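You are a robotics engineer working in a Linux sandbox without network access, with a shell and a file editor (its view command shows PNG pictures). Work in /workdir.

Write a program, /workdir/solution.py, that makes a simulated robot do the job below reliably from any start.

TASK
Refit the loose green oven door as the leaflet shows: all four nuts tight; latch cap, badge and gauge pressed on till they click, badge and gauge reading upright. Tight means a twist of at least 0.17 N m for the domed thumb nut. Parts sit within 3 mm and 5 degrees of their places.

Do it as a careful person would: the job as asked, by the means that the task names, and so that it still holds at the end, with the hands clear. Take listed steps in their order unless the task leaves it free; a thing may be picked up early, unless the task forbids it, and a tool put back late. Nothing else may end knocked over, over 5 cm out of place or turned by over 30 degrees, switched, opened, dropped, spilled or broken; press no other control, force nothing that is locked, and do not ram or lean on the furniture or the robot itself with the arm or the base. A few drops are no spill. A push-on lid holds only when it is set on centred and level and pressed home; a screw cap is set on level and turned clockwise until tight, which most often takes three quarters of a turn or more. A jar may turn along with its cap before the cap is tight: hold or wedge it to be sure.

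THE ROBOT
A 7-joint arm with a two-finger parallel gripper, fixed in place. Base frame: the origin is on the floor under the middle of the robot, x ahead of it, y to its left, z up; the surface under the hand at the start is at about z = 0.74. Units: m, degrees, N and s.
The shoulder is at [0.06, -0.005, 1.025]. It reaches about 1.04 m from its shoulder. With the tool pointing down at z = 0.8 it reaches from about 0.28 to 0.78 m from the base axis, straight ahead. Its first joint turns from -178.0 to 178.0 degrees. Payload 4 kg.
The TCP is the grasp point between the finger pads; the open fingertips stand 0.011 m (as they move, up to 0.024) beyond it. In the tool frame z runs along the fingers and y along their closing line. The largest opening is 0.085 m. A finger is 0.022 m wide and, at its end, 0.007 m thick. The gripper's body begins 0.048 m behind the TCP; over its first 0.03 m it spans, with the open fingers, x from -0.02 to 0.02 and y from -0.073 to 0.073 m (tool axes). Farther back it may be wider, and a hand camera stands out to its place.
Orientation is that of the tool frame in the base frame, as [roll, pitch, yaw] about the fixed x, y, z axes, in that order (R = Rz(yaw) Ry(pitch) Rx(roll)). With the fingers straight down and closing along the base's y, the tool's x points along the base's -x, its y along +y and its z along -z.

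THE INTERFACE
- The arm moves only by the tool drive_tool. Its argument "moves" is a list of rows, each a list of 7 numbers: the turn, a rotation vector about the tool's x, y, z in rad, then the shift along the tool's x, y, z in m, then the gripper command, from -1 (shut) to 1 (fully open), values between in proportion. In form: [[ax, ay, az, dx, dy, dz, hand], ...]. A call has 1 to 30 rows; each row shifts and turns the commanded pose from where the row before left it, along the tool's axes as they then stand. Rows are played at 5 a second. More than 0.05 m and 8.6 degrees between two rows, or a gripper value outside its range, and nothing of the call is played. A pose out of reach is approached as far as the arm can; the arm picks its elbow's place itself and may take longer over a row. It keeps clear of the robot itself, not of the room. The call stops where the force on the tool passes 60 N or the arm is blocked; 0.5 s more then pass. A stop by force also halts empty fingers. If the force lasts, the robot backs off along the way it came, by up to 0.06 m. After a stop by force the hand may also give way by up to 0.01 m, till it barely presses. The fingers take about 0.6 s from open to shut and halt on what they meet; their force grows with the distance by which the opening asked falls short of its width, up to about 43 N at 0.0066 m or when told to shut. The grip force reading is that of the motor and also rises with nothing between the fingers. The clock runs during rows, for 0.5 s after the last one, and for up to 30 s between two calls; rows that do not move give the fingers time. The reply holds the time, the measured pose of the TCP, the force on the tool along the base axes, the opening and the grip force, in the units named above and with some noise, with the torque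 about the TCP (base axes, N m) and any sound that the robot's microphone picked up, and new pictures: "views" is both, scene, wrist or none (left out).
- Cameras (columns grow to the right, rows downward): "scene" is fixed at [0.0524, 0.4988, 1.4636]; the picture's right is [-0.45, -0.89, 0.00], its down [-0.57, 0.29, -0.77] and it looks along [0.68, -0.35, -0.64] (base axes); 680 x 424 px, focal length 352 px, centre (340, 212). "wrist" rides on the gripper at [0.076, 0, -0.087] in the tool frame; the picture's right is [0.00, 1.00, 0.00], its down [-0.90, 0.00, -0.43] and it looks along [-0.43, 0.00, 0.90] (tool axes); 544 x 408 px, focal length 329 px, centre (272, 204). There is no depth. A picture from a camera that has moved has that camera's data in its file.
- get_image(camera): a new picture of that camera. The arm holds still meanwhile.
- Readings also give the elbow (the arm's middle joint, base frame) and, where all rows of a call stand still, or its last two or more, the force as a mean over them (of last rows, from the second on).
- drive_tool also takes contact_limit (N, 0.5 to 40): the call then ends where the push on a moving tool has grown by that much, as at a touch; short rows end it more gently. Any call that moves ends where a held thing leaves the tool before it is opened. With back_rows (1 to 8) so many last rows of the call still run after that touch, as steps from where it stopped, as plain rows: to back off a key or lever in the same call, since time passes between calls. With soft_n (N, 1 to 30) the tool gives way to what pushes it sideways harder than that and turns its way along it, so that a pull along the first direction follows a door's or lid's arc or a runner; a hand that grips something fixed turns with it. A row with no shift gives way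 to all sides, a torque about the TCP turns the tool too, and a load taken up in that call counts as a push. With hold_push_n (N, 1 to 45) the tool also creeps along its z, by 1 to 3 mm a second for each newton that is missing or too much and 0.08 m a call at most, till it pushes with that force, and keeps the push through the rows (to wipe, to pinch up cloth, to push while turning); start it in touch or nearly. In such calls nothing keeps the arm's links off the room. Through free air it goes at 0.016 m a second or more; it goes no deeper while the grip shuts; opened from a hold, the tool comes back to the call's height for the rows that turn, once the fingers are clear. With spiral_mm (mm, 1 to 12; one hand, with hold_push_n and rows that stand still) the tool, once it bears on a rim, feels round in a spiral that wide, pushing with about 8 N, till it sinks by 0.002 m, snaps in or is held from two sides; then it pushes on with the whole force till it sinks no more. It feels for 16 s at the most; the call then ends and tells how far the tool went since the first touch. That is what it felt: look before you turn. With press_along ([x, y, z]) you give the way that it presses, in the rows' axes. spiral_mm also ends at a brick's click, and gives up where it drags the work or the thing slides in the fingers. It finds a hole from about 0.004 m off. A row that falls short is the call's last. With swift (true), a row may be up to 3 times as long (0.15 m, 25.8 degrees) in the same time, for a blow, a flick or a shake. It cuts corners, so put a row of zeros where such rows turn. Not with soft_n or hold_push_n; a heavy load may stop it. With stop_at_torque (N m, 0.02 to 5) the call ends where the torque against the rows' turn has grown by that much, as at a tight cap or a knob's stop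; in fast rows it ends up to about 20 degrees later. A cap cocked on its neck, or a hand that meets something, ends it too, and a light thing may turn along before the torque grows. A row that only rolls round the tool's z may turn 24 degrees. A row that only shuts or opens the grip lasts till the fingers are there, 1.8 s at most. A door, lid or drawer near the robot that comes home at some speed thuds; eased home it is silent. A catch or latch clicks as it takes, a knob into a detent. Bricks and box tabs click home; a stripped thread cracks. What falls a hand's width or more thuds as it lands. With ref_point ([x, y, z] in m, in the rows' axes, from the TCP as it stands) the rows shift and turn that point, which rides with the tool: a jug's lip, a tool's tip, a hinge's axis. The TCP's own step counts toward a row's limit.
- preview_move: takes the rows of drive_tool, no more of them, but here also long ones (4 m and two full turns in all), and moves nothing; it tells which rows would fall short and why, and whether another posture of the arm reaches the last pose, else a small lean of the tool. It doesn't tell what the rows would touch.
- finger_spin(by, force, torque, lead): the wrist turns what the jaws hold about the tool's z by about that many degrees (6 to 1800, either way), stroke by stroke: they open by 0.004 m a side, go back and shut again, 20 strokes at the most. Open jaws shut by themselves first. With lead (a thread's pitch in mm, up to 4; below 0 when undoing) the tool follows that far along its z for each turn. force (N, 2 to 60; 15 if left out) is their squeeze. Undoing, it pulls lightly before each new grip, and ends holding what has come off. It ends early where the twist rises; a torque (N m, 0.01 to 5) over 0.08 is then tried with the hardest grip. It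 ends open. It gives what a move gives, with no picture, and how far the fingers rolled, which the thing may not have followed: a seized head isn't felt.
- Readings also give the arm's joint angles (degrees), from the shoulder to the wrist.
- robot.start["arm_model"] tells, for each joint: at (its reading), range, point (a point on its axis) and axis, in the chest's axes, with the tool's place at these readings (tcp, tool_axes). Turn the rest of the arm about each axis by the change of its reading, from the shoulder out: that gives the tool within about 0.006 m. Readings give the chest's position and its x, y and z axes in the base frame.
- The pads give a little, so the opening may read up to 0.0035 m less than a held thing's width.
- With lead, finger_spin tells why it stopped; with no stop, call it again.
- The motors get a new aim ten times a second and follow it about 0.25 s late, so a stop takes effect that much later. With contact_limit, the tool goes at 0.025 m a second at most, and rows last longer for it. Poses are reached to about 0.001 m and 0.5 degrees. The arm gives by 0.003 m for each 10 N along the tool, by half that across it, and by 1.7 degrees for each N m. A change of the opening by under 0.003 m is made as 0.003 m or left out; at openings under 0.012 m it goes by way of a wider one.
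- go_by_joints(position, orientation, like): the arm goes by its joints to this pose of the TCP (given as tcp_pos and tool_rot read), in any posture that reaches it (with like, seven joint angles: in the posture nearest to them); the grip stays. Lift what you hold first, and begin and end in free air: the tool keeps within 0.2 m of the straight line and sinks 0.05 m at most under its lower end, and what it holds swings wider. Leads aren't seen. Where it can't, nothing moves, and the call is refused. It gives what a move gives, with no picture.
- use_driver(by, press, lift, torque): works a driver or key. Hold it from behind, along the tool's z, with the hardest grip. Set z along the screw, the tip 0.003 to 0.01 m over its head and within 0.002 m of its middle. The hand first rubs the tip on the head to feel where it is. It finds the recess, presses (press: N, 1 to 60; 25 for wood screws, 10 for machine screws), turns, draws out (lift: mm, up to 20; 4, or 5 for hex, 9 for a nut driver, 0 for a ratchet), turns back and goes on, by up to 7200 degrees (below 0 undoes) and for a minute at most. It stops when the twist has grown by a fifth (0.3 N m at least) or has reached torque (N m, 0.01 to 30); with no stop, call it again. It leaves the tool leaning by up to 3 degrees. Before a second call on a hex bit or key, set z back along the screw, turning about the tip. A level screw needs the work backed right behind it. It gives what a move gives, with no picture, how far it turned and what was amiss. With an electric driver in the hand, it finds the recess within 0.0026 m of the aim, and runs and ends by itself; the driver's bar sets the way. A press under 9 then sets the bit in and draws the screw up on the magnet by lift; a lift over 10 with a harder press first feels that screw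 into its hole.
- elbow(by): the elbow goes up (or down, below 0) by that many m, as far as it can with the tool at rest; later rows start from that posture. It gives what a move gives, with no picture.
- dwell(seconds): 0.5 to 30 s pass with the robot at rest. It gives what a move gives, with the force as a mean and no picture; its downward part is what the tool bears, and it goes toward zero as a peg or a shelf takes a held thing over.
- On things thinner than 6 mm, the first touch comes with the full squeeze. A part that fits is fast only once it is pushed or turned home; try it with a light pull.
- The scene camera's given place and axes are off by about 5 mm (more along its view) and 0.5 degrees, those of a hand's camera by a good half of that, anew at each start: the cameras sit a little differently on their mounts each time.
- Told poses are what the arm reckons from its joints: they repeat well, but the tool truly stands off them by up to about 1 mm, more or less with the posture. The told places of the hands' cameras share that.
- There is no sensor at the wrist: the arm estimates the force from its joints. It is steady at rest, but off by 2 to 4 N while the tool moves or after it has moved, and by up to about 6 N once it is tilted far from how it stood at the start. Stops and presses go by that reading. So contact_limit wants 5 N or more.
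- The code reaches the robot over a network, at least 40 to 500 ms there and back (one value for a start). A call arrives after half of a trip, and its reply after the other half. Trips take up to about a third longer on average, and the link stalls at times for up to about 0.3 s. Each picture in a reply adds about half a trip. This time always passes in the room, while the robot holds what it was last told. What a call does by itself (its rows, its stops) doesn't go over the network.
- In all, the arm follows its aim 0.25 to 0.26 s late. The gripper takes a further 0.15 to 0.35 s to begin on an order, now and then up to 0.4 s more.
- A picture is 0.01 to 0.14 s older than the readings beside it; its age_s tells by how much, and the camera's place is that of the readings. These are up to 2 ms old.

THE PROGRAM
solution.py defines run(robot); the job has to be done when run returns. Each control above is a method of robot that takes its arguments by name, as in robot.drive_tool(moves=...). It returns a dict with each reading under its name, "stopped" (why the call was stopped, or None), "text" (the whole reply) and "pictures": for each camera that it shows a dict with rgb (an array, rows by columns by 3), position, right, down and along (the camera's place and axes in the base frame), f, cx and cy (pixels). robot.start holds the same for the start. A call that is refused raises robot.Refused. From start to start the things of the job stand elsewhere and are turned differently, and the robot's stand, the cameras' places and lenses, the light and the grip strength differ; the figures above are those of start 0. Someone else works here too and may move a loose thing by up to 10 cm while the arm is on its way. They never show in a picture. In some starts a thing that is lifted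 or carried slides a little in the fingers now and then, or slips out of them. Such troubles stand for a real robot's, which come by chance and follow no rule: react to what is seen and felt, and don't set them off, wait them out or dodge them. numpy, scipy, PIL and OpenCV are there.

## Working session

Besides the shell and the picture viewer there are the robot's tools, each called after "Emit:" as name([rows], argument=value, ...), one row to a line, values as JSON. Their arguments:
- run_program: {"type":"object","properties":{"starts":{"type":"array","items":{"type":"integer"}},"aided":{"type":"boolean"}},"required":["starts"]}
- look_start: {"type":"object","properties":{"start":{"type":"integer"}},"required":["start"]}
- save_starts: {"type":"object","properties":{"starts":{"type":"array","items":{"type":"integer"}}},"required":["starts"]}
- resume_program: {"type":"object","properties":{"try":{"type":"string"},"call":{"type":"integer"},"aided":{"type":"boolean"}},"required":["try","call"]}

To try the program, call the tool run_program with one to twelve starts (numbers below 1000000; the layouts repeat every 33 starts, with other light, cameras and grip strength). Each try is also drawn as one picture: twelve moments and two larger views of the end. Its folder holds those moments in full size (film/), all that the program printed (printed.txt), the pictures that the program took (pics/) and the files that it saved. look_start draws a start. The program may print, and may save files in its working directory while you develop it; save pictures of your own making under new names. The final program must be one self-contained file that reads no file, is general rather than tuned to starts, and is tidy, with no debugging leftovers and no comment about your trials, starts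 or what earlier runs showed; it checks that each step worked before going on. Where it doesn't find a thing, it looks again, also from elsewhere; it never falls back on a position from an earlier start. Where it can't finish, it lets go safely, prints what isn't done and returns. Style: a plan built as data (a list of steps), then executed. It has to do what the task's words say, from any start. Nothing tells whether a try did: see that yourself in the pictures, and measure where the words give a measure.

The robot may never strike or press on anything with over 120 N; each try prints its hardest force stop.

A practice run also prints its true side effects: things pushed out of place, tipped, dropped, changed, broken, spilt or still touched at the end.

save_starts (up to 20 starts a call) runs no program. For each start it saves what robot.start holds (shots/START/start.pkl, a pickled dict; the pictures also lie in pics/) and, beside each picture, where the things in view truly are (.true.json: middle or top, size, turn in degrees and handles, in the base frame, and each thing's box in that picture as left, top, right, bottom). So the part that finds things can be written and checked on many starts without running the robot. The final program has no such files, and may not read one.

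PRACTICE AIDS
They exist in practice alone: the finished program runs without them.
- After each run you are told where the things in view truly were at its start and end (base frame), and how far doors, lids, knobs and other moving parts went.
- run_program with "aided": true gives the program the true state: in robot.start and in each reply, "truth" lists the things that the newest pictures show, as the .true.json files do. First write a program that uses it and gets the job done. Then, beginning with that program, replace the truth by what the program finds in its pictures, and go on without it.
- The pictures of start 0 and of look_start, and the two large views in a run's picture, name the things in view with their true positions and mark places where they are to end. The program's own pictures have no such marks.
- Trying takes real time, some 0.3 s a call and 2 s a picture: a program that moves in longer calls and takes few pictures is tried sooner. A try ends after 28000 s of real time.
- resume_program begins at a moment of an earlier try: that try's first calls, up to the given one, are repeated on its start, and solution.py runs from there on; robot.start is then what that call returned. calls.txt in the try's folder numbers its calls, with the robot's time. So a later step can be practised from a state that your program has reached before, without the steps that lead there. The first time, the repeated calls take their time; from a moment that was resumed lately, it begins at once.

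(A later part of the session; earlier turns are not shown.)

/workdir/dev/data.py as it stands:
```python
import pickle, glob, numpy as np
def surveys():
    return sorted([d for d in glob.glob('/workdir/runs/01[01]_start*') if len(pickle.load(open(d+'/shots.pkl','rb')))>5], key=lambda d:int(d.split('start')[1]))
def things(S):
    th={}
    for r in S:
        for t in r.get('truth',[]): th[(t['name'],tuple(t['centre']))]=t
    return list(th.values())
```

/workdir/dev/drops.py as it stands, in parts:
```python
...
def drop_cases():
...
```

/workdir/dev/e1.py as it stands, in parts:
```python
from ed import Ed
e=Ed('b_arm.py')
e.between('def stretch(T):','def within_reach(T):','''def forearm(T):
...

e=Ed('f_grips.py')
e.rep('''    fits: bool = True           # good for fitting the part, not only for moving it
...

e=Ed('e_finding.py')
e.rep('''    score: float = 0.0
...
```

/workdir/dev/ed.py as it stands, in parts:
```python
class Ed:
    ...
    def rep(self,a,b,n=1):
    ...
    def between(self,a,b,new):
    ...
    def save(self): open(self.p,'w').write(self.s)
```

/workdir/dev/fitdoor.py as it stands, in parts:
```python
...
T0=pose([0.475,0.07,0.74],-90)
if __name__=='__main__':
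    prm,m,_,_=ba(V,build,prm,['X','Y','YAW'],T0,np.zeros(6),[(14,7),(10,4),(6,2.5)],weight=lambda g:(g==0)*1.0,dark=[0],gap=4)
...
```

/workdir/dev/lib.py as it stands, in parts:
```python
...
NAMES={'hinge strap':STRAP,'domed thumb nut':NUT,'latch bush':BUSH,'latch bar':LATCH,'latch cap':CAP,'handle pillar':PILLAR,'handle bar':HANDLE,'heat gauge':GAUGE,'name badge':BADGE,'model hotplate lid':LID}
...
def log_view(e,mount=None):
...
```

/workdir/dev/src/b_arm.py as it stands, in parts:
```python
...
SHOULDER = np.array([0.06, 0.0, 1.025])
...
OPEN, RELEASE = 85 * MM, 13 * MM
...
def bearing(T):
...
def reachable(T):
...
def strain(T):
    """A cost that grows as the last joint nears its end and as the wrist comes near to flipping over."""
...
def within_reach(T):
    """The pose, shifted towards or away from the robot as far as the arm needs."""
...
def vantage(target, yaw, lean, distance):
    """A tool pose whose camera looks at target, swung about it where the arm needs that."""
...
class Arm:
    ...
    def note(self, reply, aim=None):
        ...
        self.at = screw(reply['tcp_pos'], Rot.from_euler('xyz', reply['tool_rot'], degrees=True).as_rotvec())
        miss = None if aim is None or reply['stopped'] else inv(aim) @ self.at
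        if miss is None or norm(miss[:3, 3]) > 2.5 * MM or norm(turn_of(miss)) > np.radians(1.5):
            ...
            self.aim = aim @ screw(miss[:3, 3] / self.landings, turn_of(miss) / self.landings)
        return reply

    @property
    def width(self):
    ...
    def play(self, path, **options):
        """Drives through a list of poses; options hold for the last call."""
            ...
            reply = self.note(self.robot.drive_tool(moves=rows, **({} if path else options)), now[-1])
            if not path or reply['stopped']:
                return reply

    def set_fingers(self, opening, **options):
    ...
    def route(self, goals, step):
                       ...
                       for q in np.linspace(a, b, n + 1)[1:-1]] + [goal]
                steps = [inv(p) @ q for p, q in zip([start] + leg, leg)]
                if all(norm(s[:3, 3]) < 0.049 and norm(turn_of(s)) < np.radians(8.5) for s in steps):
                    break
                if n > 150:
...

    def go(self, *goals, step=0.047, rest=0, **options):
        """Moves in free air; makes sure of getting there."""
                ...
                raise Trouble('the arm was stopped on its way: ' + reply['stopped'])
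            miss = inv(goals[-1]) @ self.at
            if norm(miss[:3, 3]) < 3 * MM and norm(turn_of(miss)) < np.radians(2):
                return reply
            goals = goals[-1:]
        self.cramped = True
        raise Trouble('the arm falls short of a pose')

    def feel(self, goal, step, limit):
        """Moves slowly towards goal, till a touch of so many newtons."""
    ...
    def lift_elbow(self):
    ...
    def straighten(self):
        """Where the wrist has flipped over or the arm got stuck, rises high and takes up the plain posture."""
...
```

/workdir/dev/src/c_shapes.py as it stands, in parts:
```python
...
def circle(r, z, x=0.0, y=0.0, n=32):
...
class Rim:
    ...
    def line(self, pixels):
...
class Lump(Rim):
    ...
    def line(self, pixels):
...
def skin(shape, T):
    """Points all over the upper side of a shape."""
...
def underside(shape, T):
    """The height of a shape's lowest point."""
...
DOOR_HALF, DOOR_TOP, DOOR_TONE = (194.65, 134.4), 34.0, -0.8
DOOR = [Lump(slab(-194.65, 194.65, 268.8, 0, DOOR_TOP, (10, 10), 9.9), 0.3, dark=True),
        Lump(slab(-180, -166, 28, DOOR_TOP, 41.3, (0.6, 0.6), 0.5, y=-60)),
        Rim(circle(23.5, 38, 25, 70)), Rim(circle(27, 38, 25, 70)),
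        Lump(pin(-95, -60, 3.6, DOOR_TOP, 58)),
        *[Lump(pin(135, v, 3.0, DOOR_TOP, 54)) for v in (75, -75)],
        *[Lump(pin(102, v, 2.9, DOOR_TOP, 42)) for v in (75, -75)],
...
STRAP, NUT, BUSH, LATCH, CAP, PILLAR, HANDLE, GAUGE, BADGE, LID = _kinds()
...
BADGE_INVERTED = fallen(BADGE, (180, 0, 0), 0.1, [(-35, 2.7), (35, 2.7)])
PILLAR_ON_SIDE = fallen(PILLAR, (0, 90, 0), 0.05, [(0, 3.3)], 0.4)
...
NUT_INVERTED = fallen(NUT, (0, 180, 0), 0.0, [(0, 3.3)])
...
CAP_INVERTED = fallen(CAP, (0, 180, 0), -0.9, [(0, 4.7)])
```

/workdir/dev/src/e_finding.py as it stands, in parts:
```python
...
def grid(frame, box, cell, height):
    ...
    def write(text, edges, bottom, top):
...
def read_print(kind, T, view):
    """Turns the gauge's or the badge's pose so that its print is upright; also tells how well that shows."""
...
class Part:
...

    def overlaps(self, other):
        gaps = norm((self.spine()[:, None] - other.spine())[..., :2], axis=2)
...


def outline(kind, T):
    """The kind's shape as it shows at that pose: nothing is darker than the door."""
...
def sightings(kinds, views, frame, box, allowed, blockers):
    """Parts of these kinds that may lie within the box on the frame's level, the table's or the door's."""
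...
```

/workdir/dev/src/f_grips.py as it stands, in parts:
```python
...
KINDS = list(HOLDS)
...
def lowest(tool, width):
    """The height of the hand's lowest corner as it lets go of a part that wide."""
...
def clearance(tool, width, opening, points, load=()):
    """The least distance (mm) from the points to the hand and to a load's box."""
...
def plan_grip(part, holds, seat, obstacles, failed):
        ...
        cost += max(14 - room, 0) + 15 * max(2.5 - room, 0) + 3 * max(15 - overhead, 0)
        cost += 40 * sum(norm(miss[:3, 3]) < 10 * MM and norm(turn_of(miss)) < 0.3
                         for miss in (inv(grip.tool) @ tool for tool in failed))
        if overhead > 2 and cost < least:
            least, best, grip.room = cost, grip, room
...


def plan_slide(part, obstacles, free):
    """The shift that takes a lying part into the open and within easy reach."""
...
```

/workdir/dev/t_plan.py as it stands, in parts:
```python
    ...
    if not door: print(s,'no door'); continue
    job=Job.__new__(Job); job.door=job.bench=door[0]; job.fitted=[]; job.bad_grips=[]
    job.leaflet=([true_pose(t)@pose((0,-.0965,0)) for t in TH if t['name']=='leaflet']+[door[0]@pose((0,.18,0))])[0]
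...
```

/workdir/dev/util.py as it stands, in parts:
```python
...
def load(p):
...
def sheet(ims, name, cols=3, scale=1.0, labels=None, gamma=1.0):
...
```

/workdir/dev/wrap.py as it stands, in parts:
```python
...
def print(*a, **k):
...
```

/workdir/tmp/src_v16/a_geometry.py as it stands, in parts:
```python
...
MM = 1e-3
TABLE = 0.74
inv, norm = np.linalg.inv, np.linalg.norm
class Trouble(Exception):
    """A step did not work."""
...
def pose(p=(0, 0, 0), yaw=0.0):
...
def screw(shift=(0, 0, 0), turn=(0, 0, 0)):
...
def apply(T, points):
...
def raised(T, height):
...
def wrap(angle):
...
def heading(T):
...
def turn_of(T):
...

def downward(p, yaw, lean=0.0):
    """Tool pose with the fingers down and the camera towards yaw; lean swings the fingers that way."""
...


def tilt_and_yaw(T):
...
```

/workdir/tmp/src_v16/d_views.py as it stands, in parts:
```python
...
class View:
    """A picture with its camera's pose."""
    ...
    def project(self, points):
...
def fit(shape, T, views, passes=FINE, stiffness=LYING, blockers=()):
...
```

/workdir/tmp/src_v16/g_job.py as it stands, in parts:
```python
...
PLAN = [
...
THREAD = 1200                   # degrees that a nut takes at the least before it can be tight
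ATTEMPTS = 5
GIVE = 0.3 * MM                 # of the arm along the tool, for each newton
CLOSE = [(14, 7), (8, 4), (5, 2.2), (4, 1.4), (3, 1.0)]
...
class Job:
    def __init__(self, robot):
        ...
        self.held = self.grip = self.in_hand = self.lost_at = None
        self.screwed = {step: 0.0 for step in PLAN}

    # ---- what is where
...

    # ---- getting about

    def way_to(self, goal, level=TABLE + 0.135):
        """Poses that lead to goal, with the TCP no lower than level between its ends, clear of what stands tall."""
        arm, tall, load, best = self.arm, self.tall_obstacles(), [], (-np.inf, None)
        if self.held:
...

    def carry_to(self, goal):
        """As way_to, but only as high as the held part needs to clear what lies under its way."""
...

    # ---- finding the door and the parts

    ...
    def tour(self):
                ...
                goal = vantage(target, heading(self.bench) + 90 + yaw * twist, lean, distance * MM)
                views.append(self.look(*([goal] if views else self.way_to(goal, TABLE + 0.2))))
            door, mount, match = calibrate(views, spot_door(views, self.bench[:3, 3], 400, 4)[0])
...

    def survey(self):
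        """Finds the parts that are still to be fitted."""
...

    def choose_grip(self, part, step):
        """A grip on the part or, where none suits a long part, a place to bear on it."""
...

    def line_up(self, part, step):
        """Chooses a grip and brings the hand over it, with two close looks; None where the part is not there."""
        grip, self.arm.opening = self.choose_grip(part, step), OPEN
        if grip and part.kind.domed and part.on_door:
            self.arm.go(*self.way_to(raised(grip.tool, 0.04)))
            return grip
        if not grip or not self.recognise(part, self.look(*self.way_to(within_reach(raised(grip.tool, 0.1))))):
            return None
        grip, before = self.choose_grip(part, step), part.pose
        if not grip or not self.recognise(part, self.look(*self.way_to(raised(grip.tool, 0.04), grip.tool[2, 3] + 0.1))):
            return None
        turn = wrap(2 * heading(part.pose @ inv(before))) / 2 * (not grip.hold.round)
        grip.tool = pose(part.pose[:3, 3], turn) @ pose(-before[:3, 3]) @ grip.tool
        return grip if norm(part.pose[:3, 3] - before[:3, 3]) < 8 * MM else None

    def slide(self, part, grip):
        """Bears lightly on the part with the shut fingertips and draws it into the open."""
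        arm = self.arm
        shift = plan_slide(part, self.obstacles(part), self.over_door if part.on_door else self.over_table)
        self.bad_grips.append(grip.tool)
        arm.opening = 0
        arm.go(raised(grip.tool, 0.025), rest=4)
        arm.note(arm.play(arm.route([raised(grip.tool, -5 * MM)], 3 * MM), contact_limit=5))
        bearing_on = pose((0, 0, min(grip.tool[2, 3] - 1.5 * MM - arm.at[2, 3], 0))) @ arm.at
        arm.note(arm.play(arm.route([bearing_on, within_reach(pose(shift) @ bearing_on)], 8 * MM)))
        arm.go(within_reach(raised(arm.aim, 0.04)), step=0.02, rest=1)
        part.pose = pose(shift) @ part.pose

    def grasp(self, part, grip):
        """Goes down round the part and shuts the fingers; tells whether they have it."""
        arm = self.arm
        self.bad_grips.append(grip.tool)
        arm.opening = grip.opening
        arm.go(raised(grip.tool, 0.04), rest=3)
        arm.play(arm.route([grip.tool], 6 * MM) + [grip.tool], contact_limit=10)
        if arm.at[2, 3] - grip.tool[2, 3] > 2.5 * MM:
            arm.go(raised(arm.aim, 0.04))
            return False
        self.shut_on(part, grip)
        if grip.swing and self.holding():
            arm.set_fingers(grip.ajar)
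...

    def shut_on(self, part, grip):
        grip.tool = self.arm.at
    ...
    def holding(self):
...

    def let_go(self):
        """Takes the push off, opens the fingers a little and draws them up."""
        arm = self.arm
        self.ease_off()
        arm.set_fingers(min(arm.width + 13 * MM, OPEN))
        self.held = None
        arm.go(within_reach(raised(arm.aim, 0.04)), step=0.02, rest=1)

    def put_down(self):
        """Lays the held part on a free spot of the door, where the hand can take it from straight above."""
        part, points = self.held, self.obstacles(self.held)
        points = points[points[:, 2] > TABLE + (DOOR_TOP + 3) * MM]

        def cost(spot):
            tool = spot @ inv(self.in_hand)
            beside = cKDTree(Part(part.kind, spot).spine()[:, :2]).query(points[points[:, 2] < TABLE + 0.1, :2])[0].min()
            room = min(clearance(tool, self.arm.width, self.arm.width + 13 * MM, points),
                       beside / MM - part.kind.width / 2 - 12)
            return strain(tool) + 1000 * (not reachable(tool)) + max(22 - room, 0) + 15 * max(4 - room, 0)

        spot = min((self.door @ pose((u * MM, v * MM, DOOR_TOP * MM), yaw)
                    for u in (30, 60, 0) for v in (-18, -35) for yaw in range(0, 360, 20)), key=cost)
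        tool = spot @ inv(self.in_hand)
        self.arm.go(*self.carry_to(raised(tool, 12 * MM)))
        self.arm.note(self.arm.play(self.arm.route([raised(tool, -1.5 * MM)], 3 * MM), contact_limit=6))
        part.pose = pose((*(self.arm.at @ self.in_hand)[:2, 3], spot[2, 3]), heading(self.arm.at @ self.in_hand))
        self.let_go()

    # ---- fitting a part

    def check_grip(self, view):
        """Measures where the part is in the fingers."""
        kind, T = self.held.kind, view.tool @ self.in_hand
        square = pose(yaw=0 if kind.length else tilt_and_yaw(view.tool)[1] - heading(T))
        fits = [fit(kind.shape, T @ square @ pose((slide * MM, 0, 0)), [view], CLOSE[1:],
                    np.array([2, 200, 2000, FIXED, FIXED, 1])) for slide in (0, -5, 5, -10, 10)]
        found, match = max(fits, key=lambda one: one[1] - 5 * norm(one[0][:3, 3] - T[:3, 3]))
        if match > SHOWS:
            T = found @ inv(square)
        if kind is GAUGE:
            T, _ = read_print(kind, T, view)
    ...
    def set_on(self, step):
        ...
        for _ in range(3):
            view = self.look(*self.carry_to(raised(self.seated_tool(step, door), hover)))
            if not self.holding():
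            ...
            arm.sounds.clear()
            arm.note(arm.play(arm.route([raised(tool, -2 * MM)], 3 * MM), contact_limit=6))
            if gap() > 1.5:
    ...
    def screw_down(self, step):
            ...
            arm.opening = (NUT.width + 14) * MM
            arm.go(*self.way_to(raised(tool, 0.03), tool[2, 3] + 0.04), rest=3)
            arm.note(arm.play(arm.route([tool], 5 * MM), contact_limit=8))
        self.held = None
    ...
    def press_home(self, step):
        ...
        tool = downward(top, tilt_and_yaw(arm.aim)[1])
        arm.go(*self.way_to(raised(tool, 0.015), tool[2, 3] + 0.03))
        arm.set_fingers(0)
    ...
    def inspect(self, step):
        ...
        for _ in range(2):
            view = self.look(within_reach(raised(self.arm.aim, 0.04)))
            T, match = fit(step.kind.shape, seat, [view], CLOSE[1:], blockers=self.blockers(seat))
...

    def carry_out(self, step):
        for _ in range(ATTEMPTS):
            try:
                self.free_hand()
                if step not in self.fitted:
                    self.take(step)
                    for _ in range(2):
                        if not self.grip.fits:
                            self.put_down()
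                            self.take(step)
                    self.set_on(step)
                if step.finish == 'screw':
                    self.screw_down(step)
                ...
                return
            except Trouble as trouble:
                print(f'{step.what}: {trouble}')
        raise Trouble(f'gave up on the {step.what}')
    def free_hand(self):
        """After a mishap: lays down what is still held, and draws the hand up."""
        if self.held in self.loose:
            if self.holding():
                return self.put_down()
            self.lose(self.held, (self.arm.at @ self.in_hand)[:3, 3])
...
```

```bash
cd /workdir/dev; cat > e2.py <<'E'
from ed import Ed
e=Ed('a_geometry.py')
e.rep('''def downward(''','''def close(A, B, mm, degrees):
    miss = inv(A) @ B
    return norm(miss[:3, 3]) < mm * MM and norm(turn_of(miss)) < np.radians(degrees)


def downward(''')
e.save()

e=Ed('b_arm.py')
e.between("        miss = None if aim is None","        return reply\n\n    @property",'''        if aim is None or reply['stopped'] or not close(aim, self.at, 2.5, 1.5):
            self.aim, self.landings = self.at, 1
        else:
            miss, self.landings = inv(aim) @ self.at, min(self.landings + 1, 6)
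            self.aim = aim @ screw(miss[:3, 3] / self.landings, turn_of(miss) / self.landings)
''')
e.rep('''            if not path or reply['stopped']:
                return reply
''','''            if not path or reply['stopped'] or not close(self.aim, now[-1], 30, 8):
                return reply
            path = [now[-1], *path]
''')
e.rep('''                steps = [inv(p) @ q for p, q in zip([start] + leg, leg)]
                if all(norm(s[:3, 3]) < 0.049 and norm(turn_of(s)) < np.radians(8.5) for s in steps):
''','''                if all(close(p, q, 49, 8.5) for p, q in zip([start] + leg, leg)):
''')
e.rep('''            miss = inv(goals[-1]) @ self.at
            if norm(miss[:3, 3]) < 3 * MM and norm(turn_of(miss)) < np.radians(2):
                return reply
            goals = goals[-1:]
''','''            if close(goals[-1], self.at, 3, 2):
                return reply
            if not close(goals[-1], self.at, 20, 15):
                break
            goals = goals[-1:]
''')
e.save()

e=Ed('f_grips.py')
e.rep('''        cost += 40 * sum(norm(miss[:3, 3]) < 10 * MM and norm(turn_of(miss)) < 0.3
                         for miss in (inv(grip.tool) @ tool for tool in failed))
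''','''        cost += 40 * sum(close(grip.tool, tool, 10, 17) for tool in failed)
''')
e.save()

e=Ed('g_job.py')
e.rep("ATTEMPTS = 5\n","ATTEMPTS, SURVEYS = 8, 5        # for each step\n")
e.rep('''        self.screwed = {step: 0.0 for step in PLAN}
''','''        self.tumbled = set()                                # kinds that may lie fallen over, or on the door
        self.screwed, self.surveys = {step: 0.0 for step in PLAN}, 0
''')
e.rep('''    # ---- getting about
''','''    def vacant(self, frame, box):
        """The mm cells of the box, on the table's level or the door's, where a part may lie unknown."""
        floor, taken = grid(frame, box, 1.0, 0), [(part.spine(), part.kind.width + 16) for part in self.parts()]
        if frame[2, 3] < TABLE + 10 * MM:
            free = self.over_table(floor).astype(np.uint8)
        else:
            free = self.over_door(floor).astype(np.uint8)
            taken += [(apply(self.door, [piece.points.mean(0)]), 24) for piece in DOOR[1:]]
        for spine, width in taken:
            ends = (apply(inv(frame), spine[[0, -1]])[:, :2] / MM - box[::2]).round().astype(int).tolist()
            cv2.line(free, *ends, 0, int(width))
        return free

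    def doubts(self, part):
        """How often such a part was looked or reached for there in vain; as one lying otherwise counts half."""
        return sum(((other.kind is part.kind) + (other.kind.upright is part.kind.upright)) / 2
                   for other in self.doubted if part.overlaps(other))

    # ---- getting about
''')
e.between("    def way_to(self, goal","        arm, tall, load",'''    def way_to(self, goal, level):
        """Poses that lead to goal, with the TCP no lower than level between its ends, clear of what stands tall."""
''')
e.between("    def carry_to(self, goal):","    # ---- finding the door and the parts",'''    def way_with_part(self, goal):
        """As way_to, but only as high as the held part and the hand need to clear what lies under their way."""
        points, level, ends = self.low_obstacles(self.held), TABLE, (self.arm.aim, goal)
        hang = max(T[2, 3] - min(underside(self.held.kind.shape, T @ self.in_hand), lowest(T, self.arm.width))
                   for T in ends)
        reach = 0.7 * self.held.kind.length + 45 + 100 * max(norm(tilt_and_yaw(T)[0]) for T in ends)
        for _ in range(3):
            way = self.way_to(goal, level + 14 * MM + hang)
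            track = np.vstack([np.linspace(a[:2, 3], b[:2, 3], 25) for a, b in zip([self.arm.aim] + way, way)])
            level = points[cKDTree(track).query(points[:, :2])[0] < reach * MM, 2].max(initial=level)
        return way

    def travel(self, goal, level=None, **options):
        """Goes to goal no lower than level or, with none given, carries the held part there."""
        self.arm.straighten()
        if not self.held:
            self.arm.lift_elbow()
        self.arm.go(*(self.way_with_part(goal) if level is None else self.way_to(goal, level)), **options)

    def look(self, goal, level=None):
        self.travel(goal, level, rest=1, views='wrist')
        return View(self.arm.reply['pictures']['wrist'], self.mount, self.arm.at, self.arm.width)

''')
e.rep("views.append(self.look(*([goal] if views else self.way_to(goal, TABLE + 0.2))))","views.append(self.look(goal, TABLE if views else TABLE + 0.2))")
e.between("    def survey(self):","    def choose_grip(",'''    def find(self, wanted, views, box, strict):
        """Adds the likeliest place in the box for each wanted kind to the loose parts; faint kinds come last."""
        for faint in (False, True):
            kinds = [kind for kind in KINDS if kind.upright in wanted and (kind.upright in (NUT, LID)) == faint]
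            tumbled, found = [kind for kind in kinds if kind.upright in self.tumbled], []
            for level, these in ((0, [kind for kind in kinds if kind in tumbled or not kind.fallen]), (DOOR_TOP, tumbled)):
                frame = raised(self.bench, level * MM)
                if these:
                    found += sightings(these, views, frame, box, self.vacant(frame, box), [(DOOR[:1], self.door)])
            for part in found:
                part.tumbled, part.score = part.kind in tumbled, part.score - 0.1 * part.kind.fallen
            for part in sorted(found, key=lambda part: 0.2 * self.doubts(part) - part.score):
                least = {NUT: 0.5, LID: 0.85}.get(part.kind, 0.7) + strict * 0.2 * (1 + self.doubts(part))
                if part.kind.upright in wanted and part.score > least and not any(map(part.overlaps, self.loose)):
                    self.loose.append(part)
                    wanted.remove(part.kind.upright)

    def survey(self):
        """Finds the parts that are still to be fitted."""
        views, wanted = self.tour(), [step.kind for step in PLAN if step not in self.fitted]
        self.loose = [part for part in self.loose if part.on_door]
        for part in self.loose:
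            if part.kind.upright in wanted:
                wanted.remove(part.kind.upright)
        self.find([*wanted, LID, LID], views, WORKPLACE, strict=False)

    def search_near(self, kind, place):
        """Looks from three sides for a part that has left that place."""
        u, v, _ = apply(inv(self.bench), place) / MM
        target = apply(self.bench, np.array([np.clip(u, -400, 340), np.clip(v, -170, 190), 10]) * MM)
        facing = bearing(downward(target, 0))
        self.arm.opening = OPEN
        views = [self.look(vantage(target, facing + yaw, 14, 0.33), TABLE + 0.2) for yaw in (-60, 0, 60)]
        box = tuple(np.clip(np.round([u - 190, u + 190, v - 190, v + 190]),
                            np.repeat(WORKPLACE[::2], 2), np.repeat(WORKPLACE[1::2], 2)))
        self.find([kind], views, box, strict=True)

    def recognise(self, part, view):
        """Corrects a lying part's pose, and which way up it lies, by a close view; tells whether it shows there."""
        blockers, options = [(DOOR[:1], self.door), *self.blockers(part.pose)], []
        for kind in [kind for kind in KINDS if kind is part.kind or part.tumbled and kind.upright is part.kind.upright]:
            any_way = kind.length and not kind.upright.length
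            yaws = range(0, 360, 30) if any_way else (0, 180) if kind.length and (kind is HANDLE or part.tumbled) else (0,)
            starts = [part.pose @ pose(yaw=yaw) for yaw in yaws]
            if kind.upright is NUT:
                starts += [part.pose @ pose(shift) for shift in circle(5 * MM, 0, n=5)]
            T, match = max((fit(outline(kind, T), T, [view], CLOSE, blockers=blockers) for T in starts),
                           key=lambda one: one[1])
            options.append(Part(kind, T, match))
        best = max(options, key=lambda one: one.score * (1.15 if one.kind is part.kind else 1)
                   * 0.9 ** (one.kind.fallen + 4 * self.doubts(one)))
        part.kind, part.pose = best.kind, best.pose
        if part.kind in (GAUGE, BADGE):
            part.pose, _ = read_print(part.kind, part.pose, view)
        return best.score > SHOWS * (0.65 if part.kind.upright is NUT else 1) * 0.8 ** min(self.doubts(part), 2)

    # ---- taking a part and putting it down

    def take(self, step):
        """Finds a part for the step and gets it into a grip from which it can be fitted."""
        for _ in range(14):
            if self.lost_at is not None:
                place, self.lost_at = self.lost_at, None
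                self.search_near(step.kind, place)
            parts = [part for part in self.loose if part.kind.upright is step.kind]
            if not parts:
                if self.surveys == SURVEYS:
                    break
                if self.surveys:
                    self.tumbled.add(step.kind)
                self.surveys += 1
                self.survey()
                continue
            part = max(parts, key=lambda part: (part.tumbled, part.on_door, part.score - 0.2 * self.doubts(part)))
            grip = self.line_up(part, step)
            if not grip:
                self.doubted.append(part)
                self.lose(part, part.pose[:3, 3])
            elif not grip.hold.width:
                self.slide(part, grip)
            elif self.grasp(part, grip):
                if grip.fits:
                    return
                self.put_down()
        raise Trouble(f'no {step.kind.name} is to be had')

    def lose(self, part, place):
        self.loose.remove(part)
        self.lost_at = place

''')
e.between("    def line_up(self, part, step):","    def shut_on(",'''    def line_up(self, part, step):
        """Chooses a grip and brings the hand over it, with close looks; None where the part is not there."""
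        self.arm.opening = OPEN
        for first in (True, False, False, False):
            grip, kind, before = self.choose_grip(part, step), part.kind, part.pose
            if not grip:
                break
            over = within_reach(raised(grip.tool, 0.1 if first else grip.hover))
            level = TABLE + 0.135 if first else grip.tool[2, 3] + 0.1
            if kind.domed and part.on_door:
                self.travel(within_reach(raised(grip.tool, grip.hover)), level)
                return grip
            if not self.recognise(part, self.look(over, level)):
                break
            turn = wrap(2 * heading(part.pose @ inv(before))) / 2 * (not grip.hold.round)
            turned_round = kind.fallen and kind.length and abs(heading(part.pose @ inv(before))) > 90
            if not first and part.kind is kind and not turned_round and close(before, before @ pose(yaw=turn), 1, 10) \\
                    and norm(part.pose[:3, 3] - before[:3, 3]) < 8 * MM:
                grip.tool = pose(part.pose[:3, 3], turn) @ pose(-before[:3, 3]) @ grip.tool
                return grip

    def slide(self, part, grip):
        """Bears lightly on the part with the shut fingertips and draws it into the open."""
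        arm = self.arm
        shift = plan_slide(part, self.obstacles(part), self.over_door if part.on_door else self.over_table)
        self.bad_grips.append(grip.tool)
        arm.opening = 0
        arm.go(raised(grip.tool, 0.025), rest=4)
        arm.feel(raised(grip.tool, -5 * MM), 3 * MM, 5)
        bearing_on = pose((0, 0, min(grip.tool[2, 3] - 1.5 * MM - arm.at[2, 3], 0))) @ arm.at
        arm.note(arm.play(arm.route([bearing_on, within_reach(pose(shift) @ bearing_on)], 8 * MM)))
        arm.go(within_reach(raised(arm.aim, 0.04)), step=0.02, rest=1)
        part.pose = pose(shift) @ part.pose
        self.lose(part, part.pose[:3, 3])

    def grasp(self, part, grip):
        """Goes down round the part and shuts the fingers; tells whether they have it."""
        arm, over = self.arm, within_reach(raised(grip.tool, grip.hover))
        self.bad_grips.append(grip.tool)
        arm.opening = grip.opening
        arm.go(over, rest=3)
        arm.play(arm.route([raised(grip.tool, 0.035), grip.tool], 6 * MM) + [grip.tool], contact_limit=10)
        if arm.at[2, 3] - grip.tool[2, 3] > 2.5 * MM:
            arm.go(over)
            self.suspect(part)
            if len(self.bad_grips) % 3 == 0:
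                self.lose(part, part.pose[:3, 3])
            return False
        self.shut_on(part, grip)
        if grip.swing and self.holding():
            arm.set_fingers(grip.ajar)
            arm.go(grip.tool @ pose(yaw=grip.swing), rest=1)
            self.shut_on(part, grip)
        if not self.holding():
            self.suspect(part)
            self.doubted.append(part)
            self.lose(part, part.pose[:3, 3])
            self.let_go()
            return False
        self.bad_grips.clear()
        return True

    def suspect(self, part):
        """Notes that the part may lie otherwise than was thought."""
        part.tumbled = True
        self.tumbled.add(part.kind.upright)

''')
e.between("    def let_go(self):","    # ---- fitting a part",'''    def let_go(self):
        """Takes the push off, opens the fingers a little and draws them back and up."""
        arm = self.arm
        self.ease_off()
        arm.set_fingers(min(arm.width + RELEASE, OPEN))
        self.held, back = None, arm.aim @ pose((0, 0, -0.02))
        arm.go(back, within_reach(raised(back, 0.02)), step=0.02, rest=1)

    def resting_places(self, part, obstacles):
        """Free spots for a part: on the door or, where it has to be looked at again, far from things on the table."""
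        spots = apply(self.door, np.array([(u, v, DOOR_TOP) for u in (30, 60, 0) for v in (-18, -35)]) * MM)
        if not part.tumbled:
            return spots
        table = grid(self.bench, np.add(WORKPLACE, (90, -90, 70, -90)), 25, 0).reshape(-1, 3)
        table = table[self.over_table(table)]
        gap, radius = cKDTree(obstacles[:, :2]).query(table[:, :2])[0], norm((table - SHOULDER)[:, :2], axis=1)
        worth = np.minimum(gap, 0.1) - np.maximum(abs(radius - 0.52) - 0.1, 0) - norm(table - self.arm.at[:3, 3], axis=1) / 20
        return np.vstack([table[np.argsort(-worth)[:24:2]], spots])

    def put_down(self):
        """Lays the held part where the hand can take it from straight above; a fallen one is turned up on the way."""
        arm, part, grip = self.arm, self.held, self.grip
        obstacles, stance = self.obstacles(part), grip.tool if grip.laid is None else grip.laid
        middle, points = (0, 0, part.kind.height / 2 * MM), skin(part.kind.shape, self.in_hand)
        foot = np.r_[apply(stance @ self.in_hand, middle)[:2],
                     min(underside(part.kind.shape, stance @ self.in_hand), lowest(stance, arm.width))]
        options = []
        for spot in self.resting_places(part, obstacles):
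            near = obstacles[(obstacles[:, 2] > spot[2] + 3 * MM) & (norm(obstacles - spot, axis=1) < 0.45)]
            tree = cKDTree(near[near[:, 2] < TABLE + 0.1, :2])
            for yaw in range(0, 360, 20):
                tool = pose(spot, yaw) @ pose(-foot) @ stance
                if reachable(tool):
                    room = min(clearance(tool, arm.width, arm.width + RELEASE, near),
                               tree.query(apply(tool, points)[:, :2])[0].min() / MM - 12)
                    cost = strain(tool) + max(22 - room, 0) + 15 * max(4 - room, 0) + 30 * (spot[2] > TABLE + 10 * MM)
                    options.append((cost, tool, spot[2]))
        if not options:
            raise Trouble('there is no place to lay the part down')
        _, tool, ground = min(options, key=lambda option: option[0])
        self.travel(raised(tool, 12 * MM))
        arm.feel(raised(tool, -1.5 * MM), 3 * MM, 6)
        T = arm.at @ self.in_hand
        yaw = heading(T @ screw(turn=(0, np.pi / 2, 0)) if grip.laid is not None and grip.hold.becomes else T)
        if grip.laid is not None:
            part.kind = grip.hold.becomes or part.kind.upright
        part.pose = pose((*apply(T, middle)[:2], ground), yaw)
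        self.let_go()

''')
e.rep("view = self.look(*self.carry_to(raised(self.seated_tool(step, door), hover)))","view = self.look(raised(self.seated_tool(step, door), hover))")
e.rep("arm.note(arm.play(arm.route([raised(tool, -2 * MM)], 3 * MM), contact_limit=6))","arm.feel(raised(tool, -2 * MM), 3 * MM, 6)",2)
e.rep("arm.go(*self.way_to(raised(tool, 0.03), tool[2, 3] + 0.04), rest=3)","self.travel(raised(tool, 0.03), tool[2, 3] + 0.04, rest=3)")
e.rep("arm.note(arm.play(arm.route([tool], 5 * MM), contact_limit=8))","arm.feel(tool, 5 * MM, 8)")
e.rep("arm.go(*self.way_to(raised(tool, 0.015), tool[2, 3] + 0.03))","self.travel(raised(tool, 0.015), tool[2, 3] + 0.03)")
e.rep("view = self.look(within_reach(raised(self.arm.aim, 0.04)))","view = self.look(within_reach(raised(self.arm.aim, 0.04)), TABLE)")
e.between("    def carry_out(self, step):","                if step.finish == 'screw':",'''    def carry_out(self, step):
        self.surveys = 0
        for attempt in range(ATTEMPTS):
            try:
                if attempt:
                    self.free_hand()
                if step not in self.fitted:
                    self.take(step)
                    self.set_on(step)
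''')
e.rep("            except Trouble as trouble:\n                print(f'{step.what}","            except (Trouble, self.robot.Refused) as trouble:\n                print(f'{step.what}")
e.rep('''        if self.held in self.loose:
            if self.holding():''','''        if self.held in self.loose:
            self.suspect(self.held)
            if self.holding():''')
e.save()
E
python e2.py && ./build.sh final && sed -i 's/job.bad_grips=\[\]/job.bad_grips=[]; job.held=None/' t_plan.py && time python t_plan.py
```

```text
1597 ../solution.py
0(16): [nut x0 l0 s0 w-18 r2.0 m20] 2.9s
4(16): [badge x0 l25 s0 w5 r52.7 m18 stage] SLIDE [ -34. -126.] [badge x0 l20 s-20 w74 r15.9 m27 stage] 4.1s
5(16): [badge x28 l30 s-20 w50 r20.3 m27 stage] 3.0s
8(14): [nut x0 l0 s0 w-28 r2.0 m20] 3.2s
9(16): [handle x-30 l-10 s0 w84 r9.8 m18 stage] SLIDE [-20. -35.] [handle x-35 l0 s0 w-18 r9.7 m18 stage] 6.7s
10(16): [strap x-16 l10 s20 w-64 r18.1 m27 stage] 3.0s
11(16): [strap x24 l45 s-20 w0 r1.6 m27 stage] [handle x0 l0 s0 w48 r14.2 m18 stage] SLIDE [-28. -28.] [handle x0 l0 s0 w-30 r15.8 m18] 4.3s
12(16): [strap x-4 l0 s0 w40 r2.0 m18] [nut x0 l0 s0 w0 r2.0 m20] 3.6s
13(16): [strap x-30 l45 s-20 w8 r15.8 m27 stage] [badge x0 l20 s0 w6 r29.8 m18 stage] SLIDE [40. -0.] [badge x0 l40 s20 w-72 r25.9 m27 stage] 4.6s
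16(14): [badge x0 l20 s-20 w25 r15.1 m27 stage] 3.2s
18(16): [strap x-4 l30 s20 w-30 r16.5 m27 stage] 2.8s
19(14): [strap x-4 l0 s0 w18 r2.2 m18] [nut x0 l0 s0 w-34 r2.0 m20] 3.2s
23(16): [nut x0 l0 s0 w-11 r2.0 m20] [cap x0 l0 s0 w-61 r1.0 m20] 3.4s
30(16): [handle x0 l0 s0 w-21 r2.0 m6] 3.4s
31(14): [badge x-8 l0 s0 w-13 r2.0 m18] 3.4s
32(16): [badge x0 l20 s0 w3 r85.1 m18 stage] SLIDE [ 35. -61.] [badge x0 l20 s-20 w76 r25.6 m27 stage] 3.0s
462 96
real	1m54.100s
user	1m50.802s
sys	0m0.162s
```

```bash
cd /workdir/dev; cat > e3.py <<'E'
from ed import Ed
e=Ed('g_job.py')
e.between("            for part in found:\n                part.tumbled","    def survey(self):",'''            for part in sorted(found, key=lambda part: 0.2 * self.doubts(part) + 0.1 * part.kind.fallen - part.score):
                least = {NUT: 0.5, LID: 0.85}.get(part.kind, 0.7) + strict * (0.17 + 0.2 * self.doubts(part))
                if part.kind.upright in wanted and part.score > least and not any(map(part.overlaps, self.loose)):
                    part.tumbled = part.kind in tumbled
                    self.loose.append(part)
                    wanted.remove(part.kind.upright)

''')
e.between("        blockers, options = [(DOOR[:1]","        part.kind, part.pose = best.kind",'''        blockers, options = [(DOOR[:1], self.door), *self.blockers(part.pose)], []
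        for kind in [kind for kind in KINDS if kind is part.kind or part.tumbled and kind.upright is part.kind.upright]:
            step = 360 if not kind.length else 30 if not kind.upright.length else 180 if part.tumbled or kind is HANDLE else 360
            starts = [part.pose @ pose(yaw=yaw) for yaw in range(0, 360, step)]
            if kind.upright is NUT:
                starts += [part.pose @ pose(shift) for shift in circle(5 * MM, 0, n=5)]
            options += [Part(kind, *fit(outline(kind, T), T, [view], CLOSE, blockers=blockers)) for T in starts]
        best = max(options, key=lambda one: one.score * 0.9 ** (
            one.kind.fallen + 4 * self.doubts(one) + 1.3 * (part.tumbled and not one.lies_like(part))))
''')
e.between("            grip, kind, before = self.choose_grip(part, step), part.kind, part.pose","    def slide(",'''            grip, before = self.choose_grip(part, step), Part(part.kind, part.pose)
            if not grip:
                return None
            level = TABLE + 0.135 if first else grip.tool[2, 3] + 0.1
            if part.kind.domed and part.on_door:
                self.travel(within_reach(raised(grip.tool, grip.hover)), level)
                return grip
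            if not self.recognise(part, self.look(within_reach(raised(grip.tool, 0.1 if first else grip.hover)), level)):
                return None
            turn = wrap(2 * heading(part.pose @ inv(before.pose))) / 2 * (not grip.hold.round)
            shift = part.pose[:3, 3] - before.pose[:3, 3]
            if not first and norm(shift) < 8 * MM and abs(turn) < 10 and (part.lies_like(before) or not part.tumbled):
                grip.tool = pose(part.pose[:3, 3], turn) @ pose(-before.pose[:3, 3]) @ grip.tool
                return grip

''')
e.save()
e=Ed('e_finding.py')
e.rep('''    def overlaps(self, other):''','''    def lies_like(self, other):
        return self.kind is other.kind and (not self.kind.length or abs(heading(inv(self.pose) @ other.pose)) < 45)

    def overlaps(self, other):''')
e.save()
E
python e3.py; cat > t_fs.py <<'E'
# Job.find on every drop case
from drops import *
from multiprocessing import Pool
cv2.setNumThreads(1)
C=drop_cases()
def job_of(c):
    e=c['es'][-1]; job=Job.__new__(Job); job.door=job.bench=e['door']; job.leaflet=c['leaflet']; job.fitted=[PLAN[i] for i in c['fitted']]; job.held=None
    by={k.name:k for k in KINDS if not k.fallen}; job.loose=[Part(by[n],p) for n,p in e['loose']]; job.doubted=[]
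    return job
_s=sightings
def one(n):
    global sightings
    c=C[n]; job=job_of(c); views=[log_view(e) for e in c['es']]; kind=NAMES[c['t']['name']]
    v=views[1]; ray=v.pose[:3,2]; target=v.pose[:3,3]+ray*0.33
    u,w,_=apply(inv(job.bench),target)/MM
    box=tuple(np.clip(np.round([u-190,u+190,w-190,w+190]),np.repeat(WORKPLACE[::2],2),np.repeat(WORKPLACE[1::2],2)))
    t0=time.time(); job.tumbled={kind}; n0=len(job.loose); allf=[]
    def sp(*a): r=_s(*a); allf.extend(r); return r
    sightings=sp
    job.find([kind],views,box,True)
    return [(KINDS.index(p.kind),p.pose,p.score) for p in job.loose[n0:]],[(KINDS.index(p.kind),p.pose,p.score) for p in allf],time.time()-t0
if __name__=='__main__':
    with Pool(os.cpu_count()) as p: R=p.map(one,range(len(C)),1)
    pickle.dump(R,open('/workdir/tmp/fs.pkl','wb')); print(max(r[2] for r in R))
E
cat > t_fs2.py <<'E'
from drops import *
C=drop_cases(); R=pickle.load(open('/workdir/tmp/fs.pkl','rb'))
def nm(k): k=KINDS[k]; return 'U' if not k.fallen else ('I' if k in (NUT_INVERTED,CAP_INVERTED,BADGE_INVERTED) else 'S')
ok=0; FD=[]
for n,(c,(r,a,_)) in enumerate(zip(C,R)):
    t=c['t']
    if t['foot_top_z'][0]<0.7: continue
    want='U' if t['tilt']<50 or (t['tilt']>130 and 'bush' in t['name']) else 'S' if t['tilt']<130 else 'I'; door=t['foot_top_z'][0]>0.76
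    err=lambda T:norm(T[:2,3]-t['centre'][:2])*1000
    good=r and nm(r[0][0])==want and err(r[0][1])<8 and (r[0][1][2,3]>0.76)==door
    ok+=bool(good)
    fd=max([(s,KINDS[k].name+nm(k),(apply(inv(c['es'][-1]['door']),T[:3,3])*1000).round().tolist()) for k,T,s in a if err(T)>25 and T[2,3]>0.76],default=(0,)); FD.append((fd,n))
    if not good or door or want!='U': print(n,t['name'],want,'door' if door else '','OK' if good else 'BAD',[(nm(k),round(s,2),round(err(T),1),int(T[2,3]>0.76)) for k,T,s in r],'true-place',[(nm(k),round(s,2)) for k,T,s in sorted(a,key=lambda x:-x[2]) if err(T)<10][:3])
print(ok,len(C)); print(sorted(FD,reverse=True)[:12])
E
time python t_fs.py && python t_fs2.py
```

```text
6.951284408569336
7 latch bar U door OK [('U', np.float64(1.57), np.float64(1.1), 1)] true-place []
10 hinge strap S  OK [('S', np.float64(1.39), np.float64(5.0), 0)] true-place []
12 handle pillar S  OK [('S', np.float64(0.87), np.float64(6.8), 0)] true-place []
13 latch bar U door OK [('U', np.float64(1.56), np.float64(1.0), 1)] true-place []
15 domed thumb nut U  BAD [('U', np.float64(1.12), np.float64(144.3), 1)] true-place []
16 domed thumb nut U  BAD [('U', np.float64(1.1), np.float64(172.4), 1)] true-place []
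19 handle bar S  OK [('S', np.float64(1.29), np.float64(1.1), 0)] true-place []
21 latch bar U door OK [('U', np.float64(1.58), np.float64(0.8), 1)] true-place []
26 handle pillar S  OK [('S', np.float64(0.95), np.float64(4.8), 0)] true-place []
30 latch cap I  BAD [('U', np.float64(1.44), np.float64(2.1), 0)] true-place []
31 latch bar U door OK [('U', np.float64(1.54), np.float64(1.1), 1)] true-place []
36 latch bush U door OK [('U', np.float64(1.52), np.float64(1.5), 1)] true-place []
40 latch cap I  OK [('I', np.float64(1.33), np.float64(0.7), 0)] true-place []
43 name badge I  OK [('I', np.float64(1.32), np.float64(1.1), 0)] true-place []
51 heat gauge U door OK [('U', np.float64(1.59), np.float64(1.0), 1)] true-place []
55 domed thumb nut I  OK [('I', np.float64(1.21), np.float64(1.3), 0)] true-place []
58 hinge strap U  BAD [] true-place []
69 latch cap U door BAD [] true-place []
72 domed thumb nut S  BAD [('U', np.float64(1.01), np.float64(5.7), 0)] true-place []
75 handle pillar S  OK [('S', np.float64(1.15), np.float64(2.0), 0)] true-place []
76 latch cap U door BAD [] true-place []
82 domed thumb nut U  BAD [('I', np.float64(1.23), np.float64(50.5), 0)] true-place []
84 domed thumb nut I  OK [('I', np.float64(1.26), np.float64(1.0), 0)] true-place []
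85 handle pillar U door OK [('U', np.float64(1.16), np.float64(1.0), 1)] true-place []
96 latch cap S  OK [('S', np.float64(1.27), np.float64(0.3), 0)] true-place []
97 domed thumb nut I  BAD [('U', np.float64(0.83), np.float64(1.4), 0)] true-place []
102 domed thumb nut U door OK [('U', np.float64(1.18), np.float64(1.1), 1)] true-place []
107 handle pillar S  OK [('S', np.float64(1.04), np.float64(0.9), 0)] true-place []
114 domed thumb nut U door OK [('U', np.float64(1.18), np.float64(1.1), 1)] true-place []
117 handle pillar S  BAD [] true-place []
119 domed thumb nut U  BAD [('U', np.float64(1.0), np.float64(97.5), 0)] true-place []
120 domed thumb nut U door OK [('U', np.float64(1.13), np.float64(0.3), 1)] true-place []
124 latch bush U door OK [('U', np.float64(1.56), np.float64(1.0), 1)] true-place []
136 domed thumb nut I  OK [('I', np.float64(1.26), np.float64(0.8), 0)] true-place []
140 domed thumb nut U door OK [('U', np.float64(1.21), np.float64(0.5), 1)] true-place []
144 latch cap S  BAD [('U', np.float64(1.18), np.float64(2.9), 0)] true-place []
146 handle pillar S  OK [('S', np.float64(0.95), np.float64(1.1), 0)] true-place []
152 domed thumb nut U door OK [('U', np.float64(1.15), np.float64(0.9), 1)] true-place []
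155 domed thumb nut U door OK [('U', np.float64(1.09), np.float64(0.7), 1)] true-place []
159 domed thumb nut U door OK [('U', np.float64(1.1), np.float64(0.7), 1)] true-place []
169 handle pillar S  OK [('S', np.float64(0.99), np.float64(6.3), 0)] true-place []
170 name badge S  OK [('S', np.float64(1.43), np.float64(0.5), 0)] true-place []
171 handle pillar S  OK [('S', np.float64(1.06), np.float64(1.1), 0)] true-place []
172 latch bar U door OK [('U', np.float64(1.51), np.float64(1.2), 1)] true-place []
160 173
[((0,), 172), ((0,), 171), ((0,), 170), ((0,), 169), ((0,), 168), ((0,), 167), ((0,), 166), ((0,), 165), ((0,), 164), ((0,), 163), ((0,), 162), ((0,), 161)]
real	4m59.492s
user	9m32.094s
sys	0m3.035s
```

```bash
cd /workdir/dev; python - <<'E'
import re
s=open('t_fs.py').read()
s=s.replace("    global sightings\n","    import lib\n").replace("    sightings=sp\n","    lib.sightings=sp\n")
open('t_fs.py','w').write(s)
E
cat > t_x.py <<'E'
from t_fs import *
ims=[];lab=[]
for n in (15,58,69,76,117,119,97,144,30,72,12):
    r,a,_=one(n); c=C[n]; t=c['t']; err=lambda T:norm(T[:2,3]-t['centre'][:2])*1000
    print(n,t['name'],t['tilt'],(apply(inv(c['es'][-1]['door']),t['centre'])*1000).round(),'near',[(k,round(float(s),2),round(err(T))) for k,T,s in sorted(a,key=lambda x:-x[2]) if err(T)<12][:3],'far',[(k,round(float(s),2),round(err(T)),int(T[2,3]>.76)) for k,T,s in sorted(a,key=lambda x:-x[2]) if err(T)>=12][:4])
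    if n in (15,58,117,12):
      for e in c['es']:
        v=log_view(e); x,y=v.project(np.array([t['centre'] if n!=15 else r[0][1][:3,3]]))[0].astype(int)
        im=np.pad(v.rgb,((70,70),(70,70),(0,0)))[max(y,0):y+140,max(x,0):x+140]
        if im.shape[:2]==(140,140): ims.append(cv2.resize((255*(im/255)**0.7).astype(np.uint8),None,fx=1.5,fy=1.5,interpolation=cv2.INTER_CUBIC)); lab.append('%d'%n)
sheet(ims,'a',cols=6,labels=lab)
E
python t_x.py
```

```text
15 domed thumb nut 0 [293. -64.   9.] near [(4, 0.95, 3), (17, 0.91, 3), (19, 0.51, 8)] far [(4, 1.12, 144, 1), (17, 1.04, 142, 1), (19, 0.96, 141, 1), (4, 0.7, 118, 0)]
58 hinge strap 0 [347.  51.  11.] near [(0, 1.22, 1), (11, 0.84, 2), (10, 0.82, 2)] far [(0, 0.73, 39, 0), (0, 0.67, 53, 0), (0, 0.58, 144, 0), (10, 0.57, 230, 0)]
69 latch cap 0 [ -1. -37.  41.] near [(6, 0.78, 1), (18, 0.76, 4), (20, 0.71, 2)] far [(18, 0.74, 139, 0), (6, 0.61, 145, 0), (20, 0.6, 143, 0), (18, 0.56, 169, 0)]
76 latch cap 0 [ -1. -38.  41.] near [(6, 0.78, 1), (18, 0.77, 3), (20, 0.68, 4)] far [(18, 0.6, 202, 0), (20, 0.58, 204, 0), (18, 0.53, 108, 1), (18, 0.53, 200, 0)]
117 handle pillar 90 [-172. -157.   10.] near [(15, 0.61, 4)] far [(15, 0.5, 42, 0), (15, 0.47, 64, 0), (15, 0.47, 180, 0), (15, 0.45, 168, 0)]
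119 domed thumb nut 0 [238.  86.   9.] near [(4, 0.99, 1), (17, 0.91, 5), (19, 0.65, 7)] far [(4, 1.0, 97, 0), (17, 0.9, 98, 0), (17, 0.64, 213, 0), (4, 0.59, 207, 0)]
97 domed thumb nut 180 [ 244. -162.    9.] near [(4, 0.83, 1), (17, 0.81, 4), (19, 0.67, 1)] far [(17, 0.69, 193, 0), (4, 0.64, 196, 0), (4, 0.62, 190, 0), (17, 0.59, 199, 0)]
144 latch cap 90 [-247.   91.   11.] near [(6, 1.18, 3), (20, 1.11, 3), (18, 1.09, 2)] far [(18, 0.88, 106, 0), (6, 0.84, 107, 0), (18, 0.78, 245, 0), (20, 0.77, 107, 0)]
30 latch cap 180 [-392.   65.    7.] near [(6, 1.44, 2), (20, 1.44, 1), (18, 1.11, 4)] far [(18, 0.73, 152, 0), (18, 0.65, 217, 0), (18, 0.64, 104, 0), (18, 0.63, 144, 0)]
72 domed thumb nut 90 [   2. -181.   12.] near [(4, 1.01, 6), (17, 0.94, 2), (19, 0.51, 2)] far [(19, 0.58, 258, 1), (17, 0.53, 261, 1), (17, 0.52, 161, 0), (17, 0.52, 54, 0)]
12 handle pillar 90 [-258. -204.   10.] near [(15, 0.87, 7), (7, 0.5, 8)] far [(15, 0.67, 67, 0), (15, 0.58, 146, 0), (15, 0.55, 178, 0), (15, 0.53, 113, 0)]
```

View /workdir/tmp/a.png

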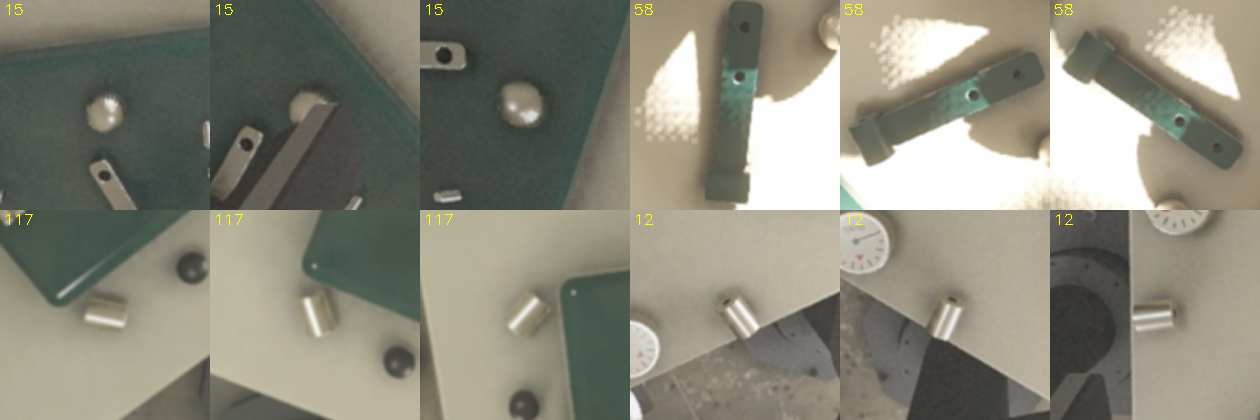

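```bash
cd /workdir/dev; cat > t_x.py <<'E'
from t_fs import *
import lib
ns=[n for n,c in enumerate(C) if c['t']['name']=='handle pillar' and c['t']['tilt']>50]
K=PILLAR_ON_SIDE; out=K.look[0][0]
def run(a):
    tone,stripe,w,cue,level=a
    K.look=[(out,tone),(out*(1,w,1),stripe)]; K.cue=cue; K.level=level; res=[]
    for n in ns:
        c=C[n]; job=job_of(c); views=[log_view(e) for e in c['es']]; t=c['t']
        u,v,_=apply(inv(job.bench),t['centre'])/MM
        box=tuple(np.clip(np.round([u-150,u+150,v-150,v+150]),np.repeat(WORKPLACE[::2],2),np.repeat(WORKPLACE[1::2],2)))
        a_=sightings([K],views,job.bench,box,job.vacant(job.bench,box),[(DOOR[:1],job.door)]); err=lambda p:norm(p.pose[:2,3]-t['centre'][:2])*1000
        b=max([p for p in a_ if err(p)<12],key=lambda p:p.score,default=None)
        res.append('%.2f(%.0f)/%.2f'%(b.score if b else 0,err(b) if b else 99,max([p.score for p in a_ if err(p)>=12],default=0)))
    return a,' '.join(res)
with Pool(2) as p:
    for r in p.imap(run,[(0.05,0.05,0.3,0.4,14),(-0.15,0.35,0.35,0.4,14),(-0.15,0.35,0.35,0.4,18),(-0.2,0.3,0.5,0.4,17),(-0.15,0.35,0.35,0.6,17),(-0.15,0.35,0.35,0.2,17)]): print(*r)
E
time python t_x.py
```

```text
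(0.05, 0.05, 0.3, 0.4, 14) 0.87(7)/0.67 0.95(5)/0.65 1.15(2)/0.61 1.04(1)/0.64 0.61(4)/0.50 0.95(1)/0.57 0.99(6)/0.72 1.06(1)/0.61
(-0.15, 0.35, 0.35, 0.4, 14) 0.88(2)/0.63 0.97(1)/0.55 1.12(2)/0.61 1.08(1)/0.71 0.97(6)/0.50 1.16(1)/0.57 0.97(6)/0.76 1.02(1)/0.67
(-0.15, 0.35, 0.35, 0.4, 18) 0.88(2)/0.67 1.03(5)/0.55 1.12(2)/0.61 1.08(1)/0.70 0.96(6)/0.50 1.16(1)/0.57 0.97(6)/0.71 1.02(1)/0.66
(-0.2, 0.3, 0.5, 0.4, 17) 0.92(2)/0.63 1.03(5)/0.55 1.13(2)/0.61 1.09(1)/0.69 0.93(6)/0.47 1.12(1)/0.57 0.97(6)/0.75 1.04(1)/0.63
(-0.15, 0.35, 0.35, 0.6, 17) 0.92(2)/0.75 0.95(1)/0.63 1.13(2)/0.69 1.09(1)/0.68 0.92(6)/0.57 1.20(1)/0.63 0.97(6)/0.79 0.96(1)/0.70
(-0.15, 0.35, 0.35, 0.2, 17) 0.85(2)/0.59 1.05(5)/0.51 1.12(2)/0.50 1.07(1)/0.72 1.00(6)/0.50 1.12(1)/0.52 0.98(6)/0.71 1.09(1)/0.63
real	0m24.329s
user	0m45.066s
sys	0m0.382s
```

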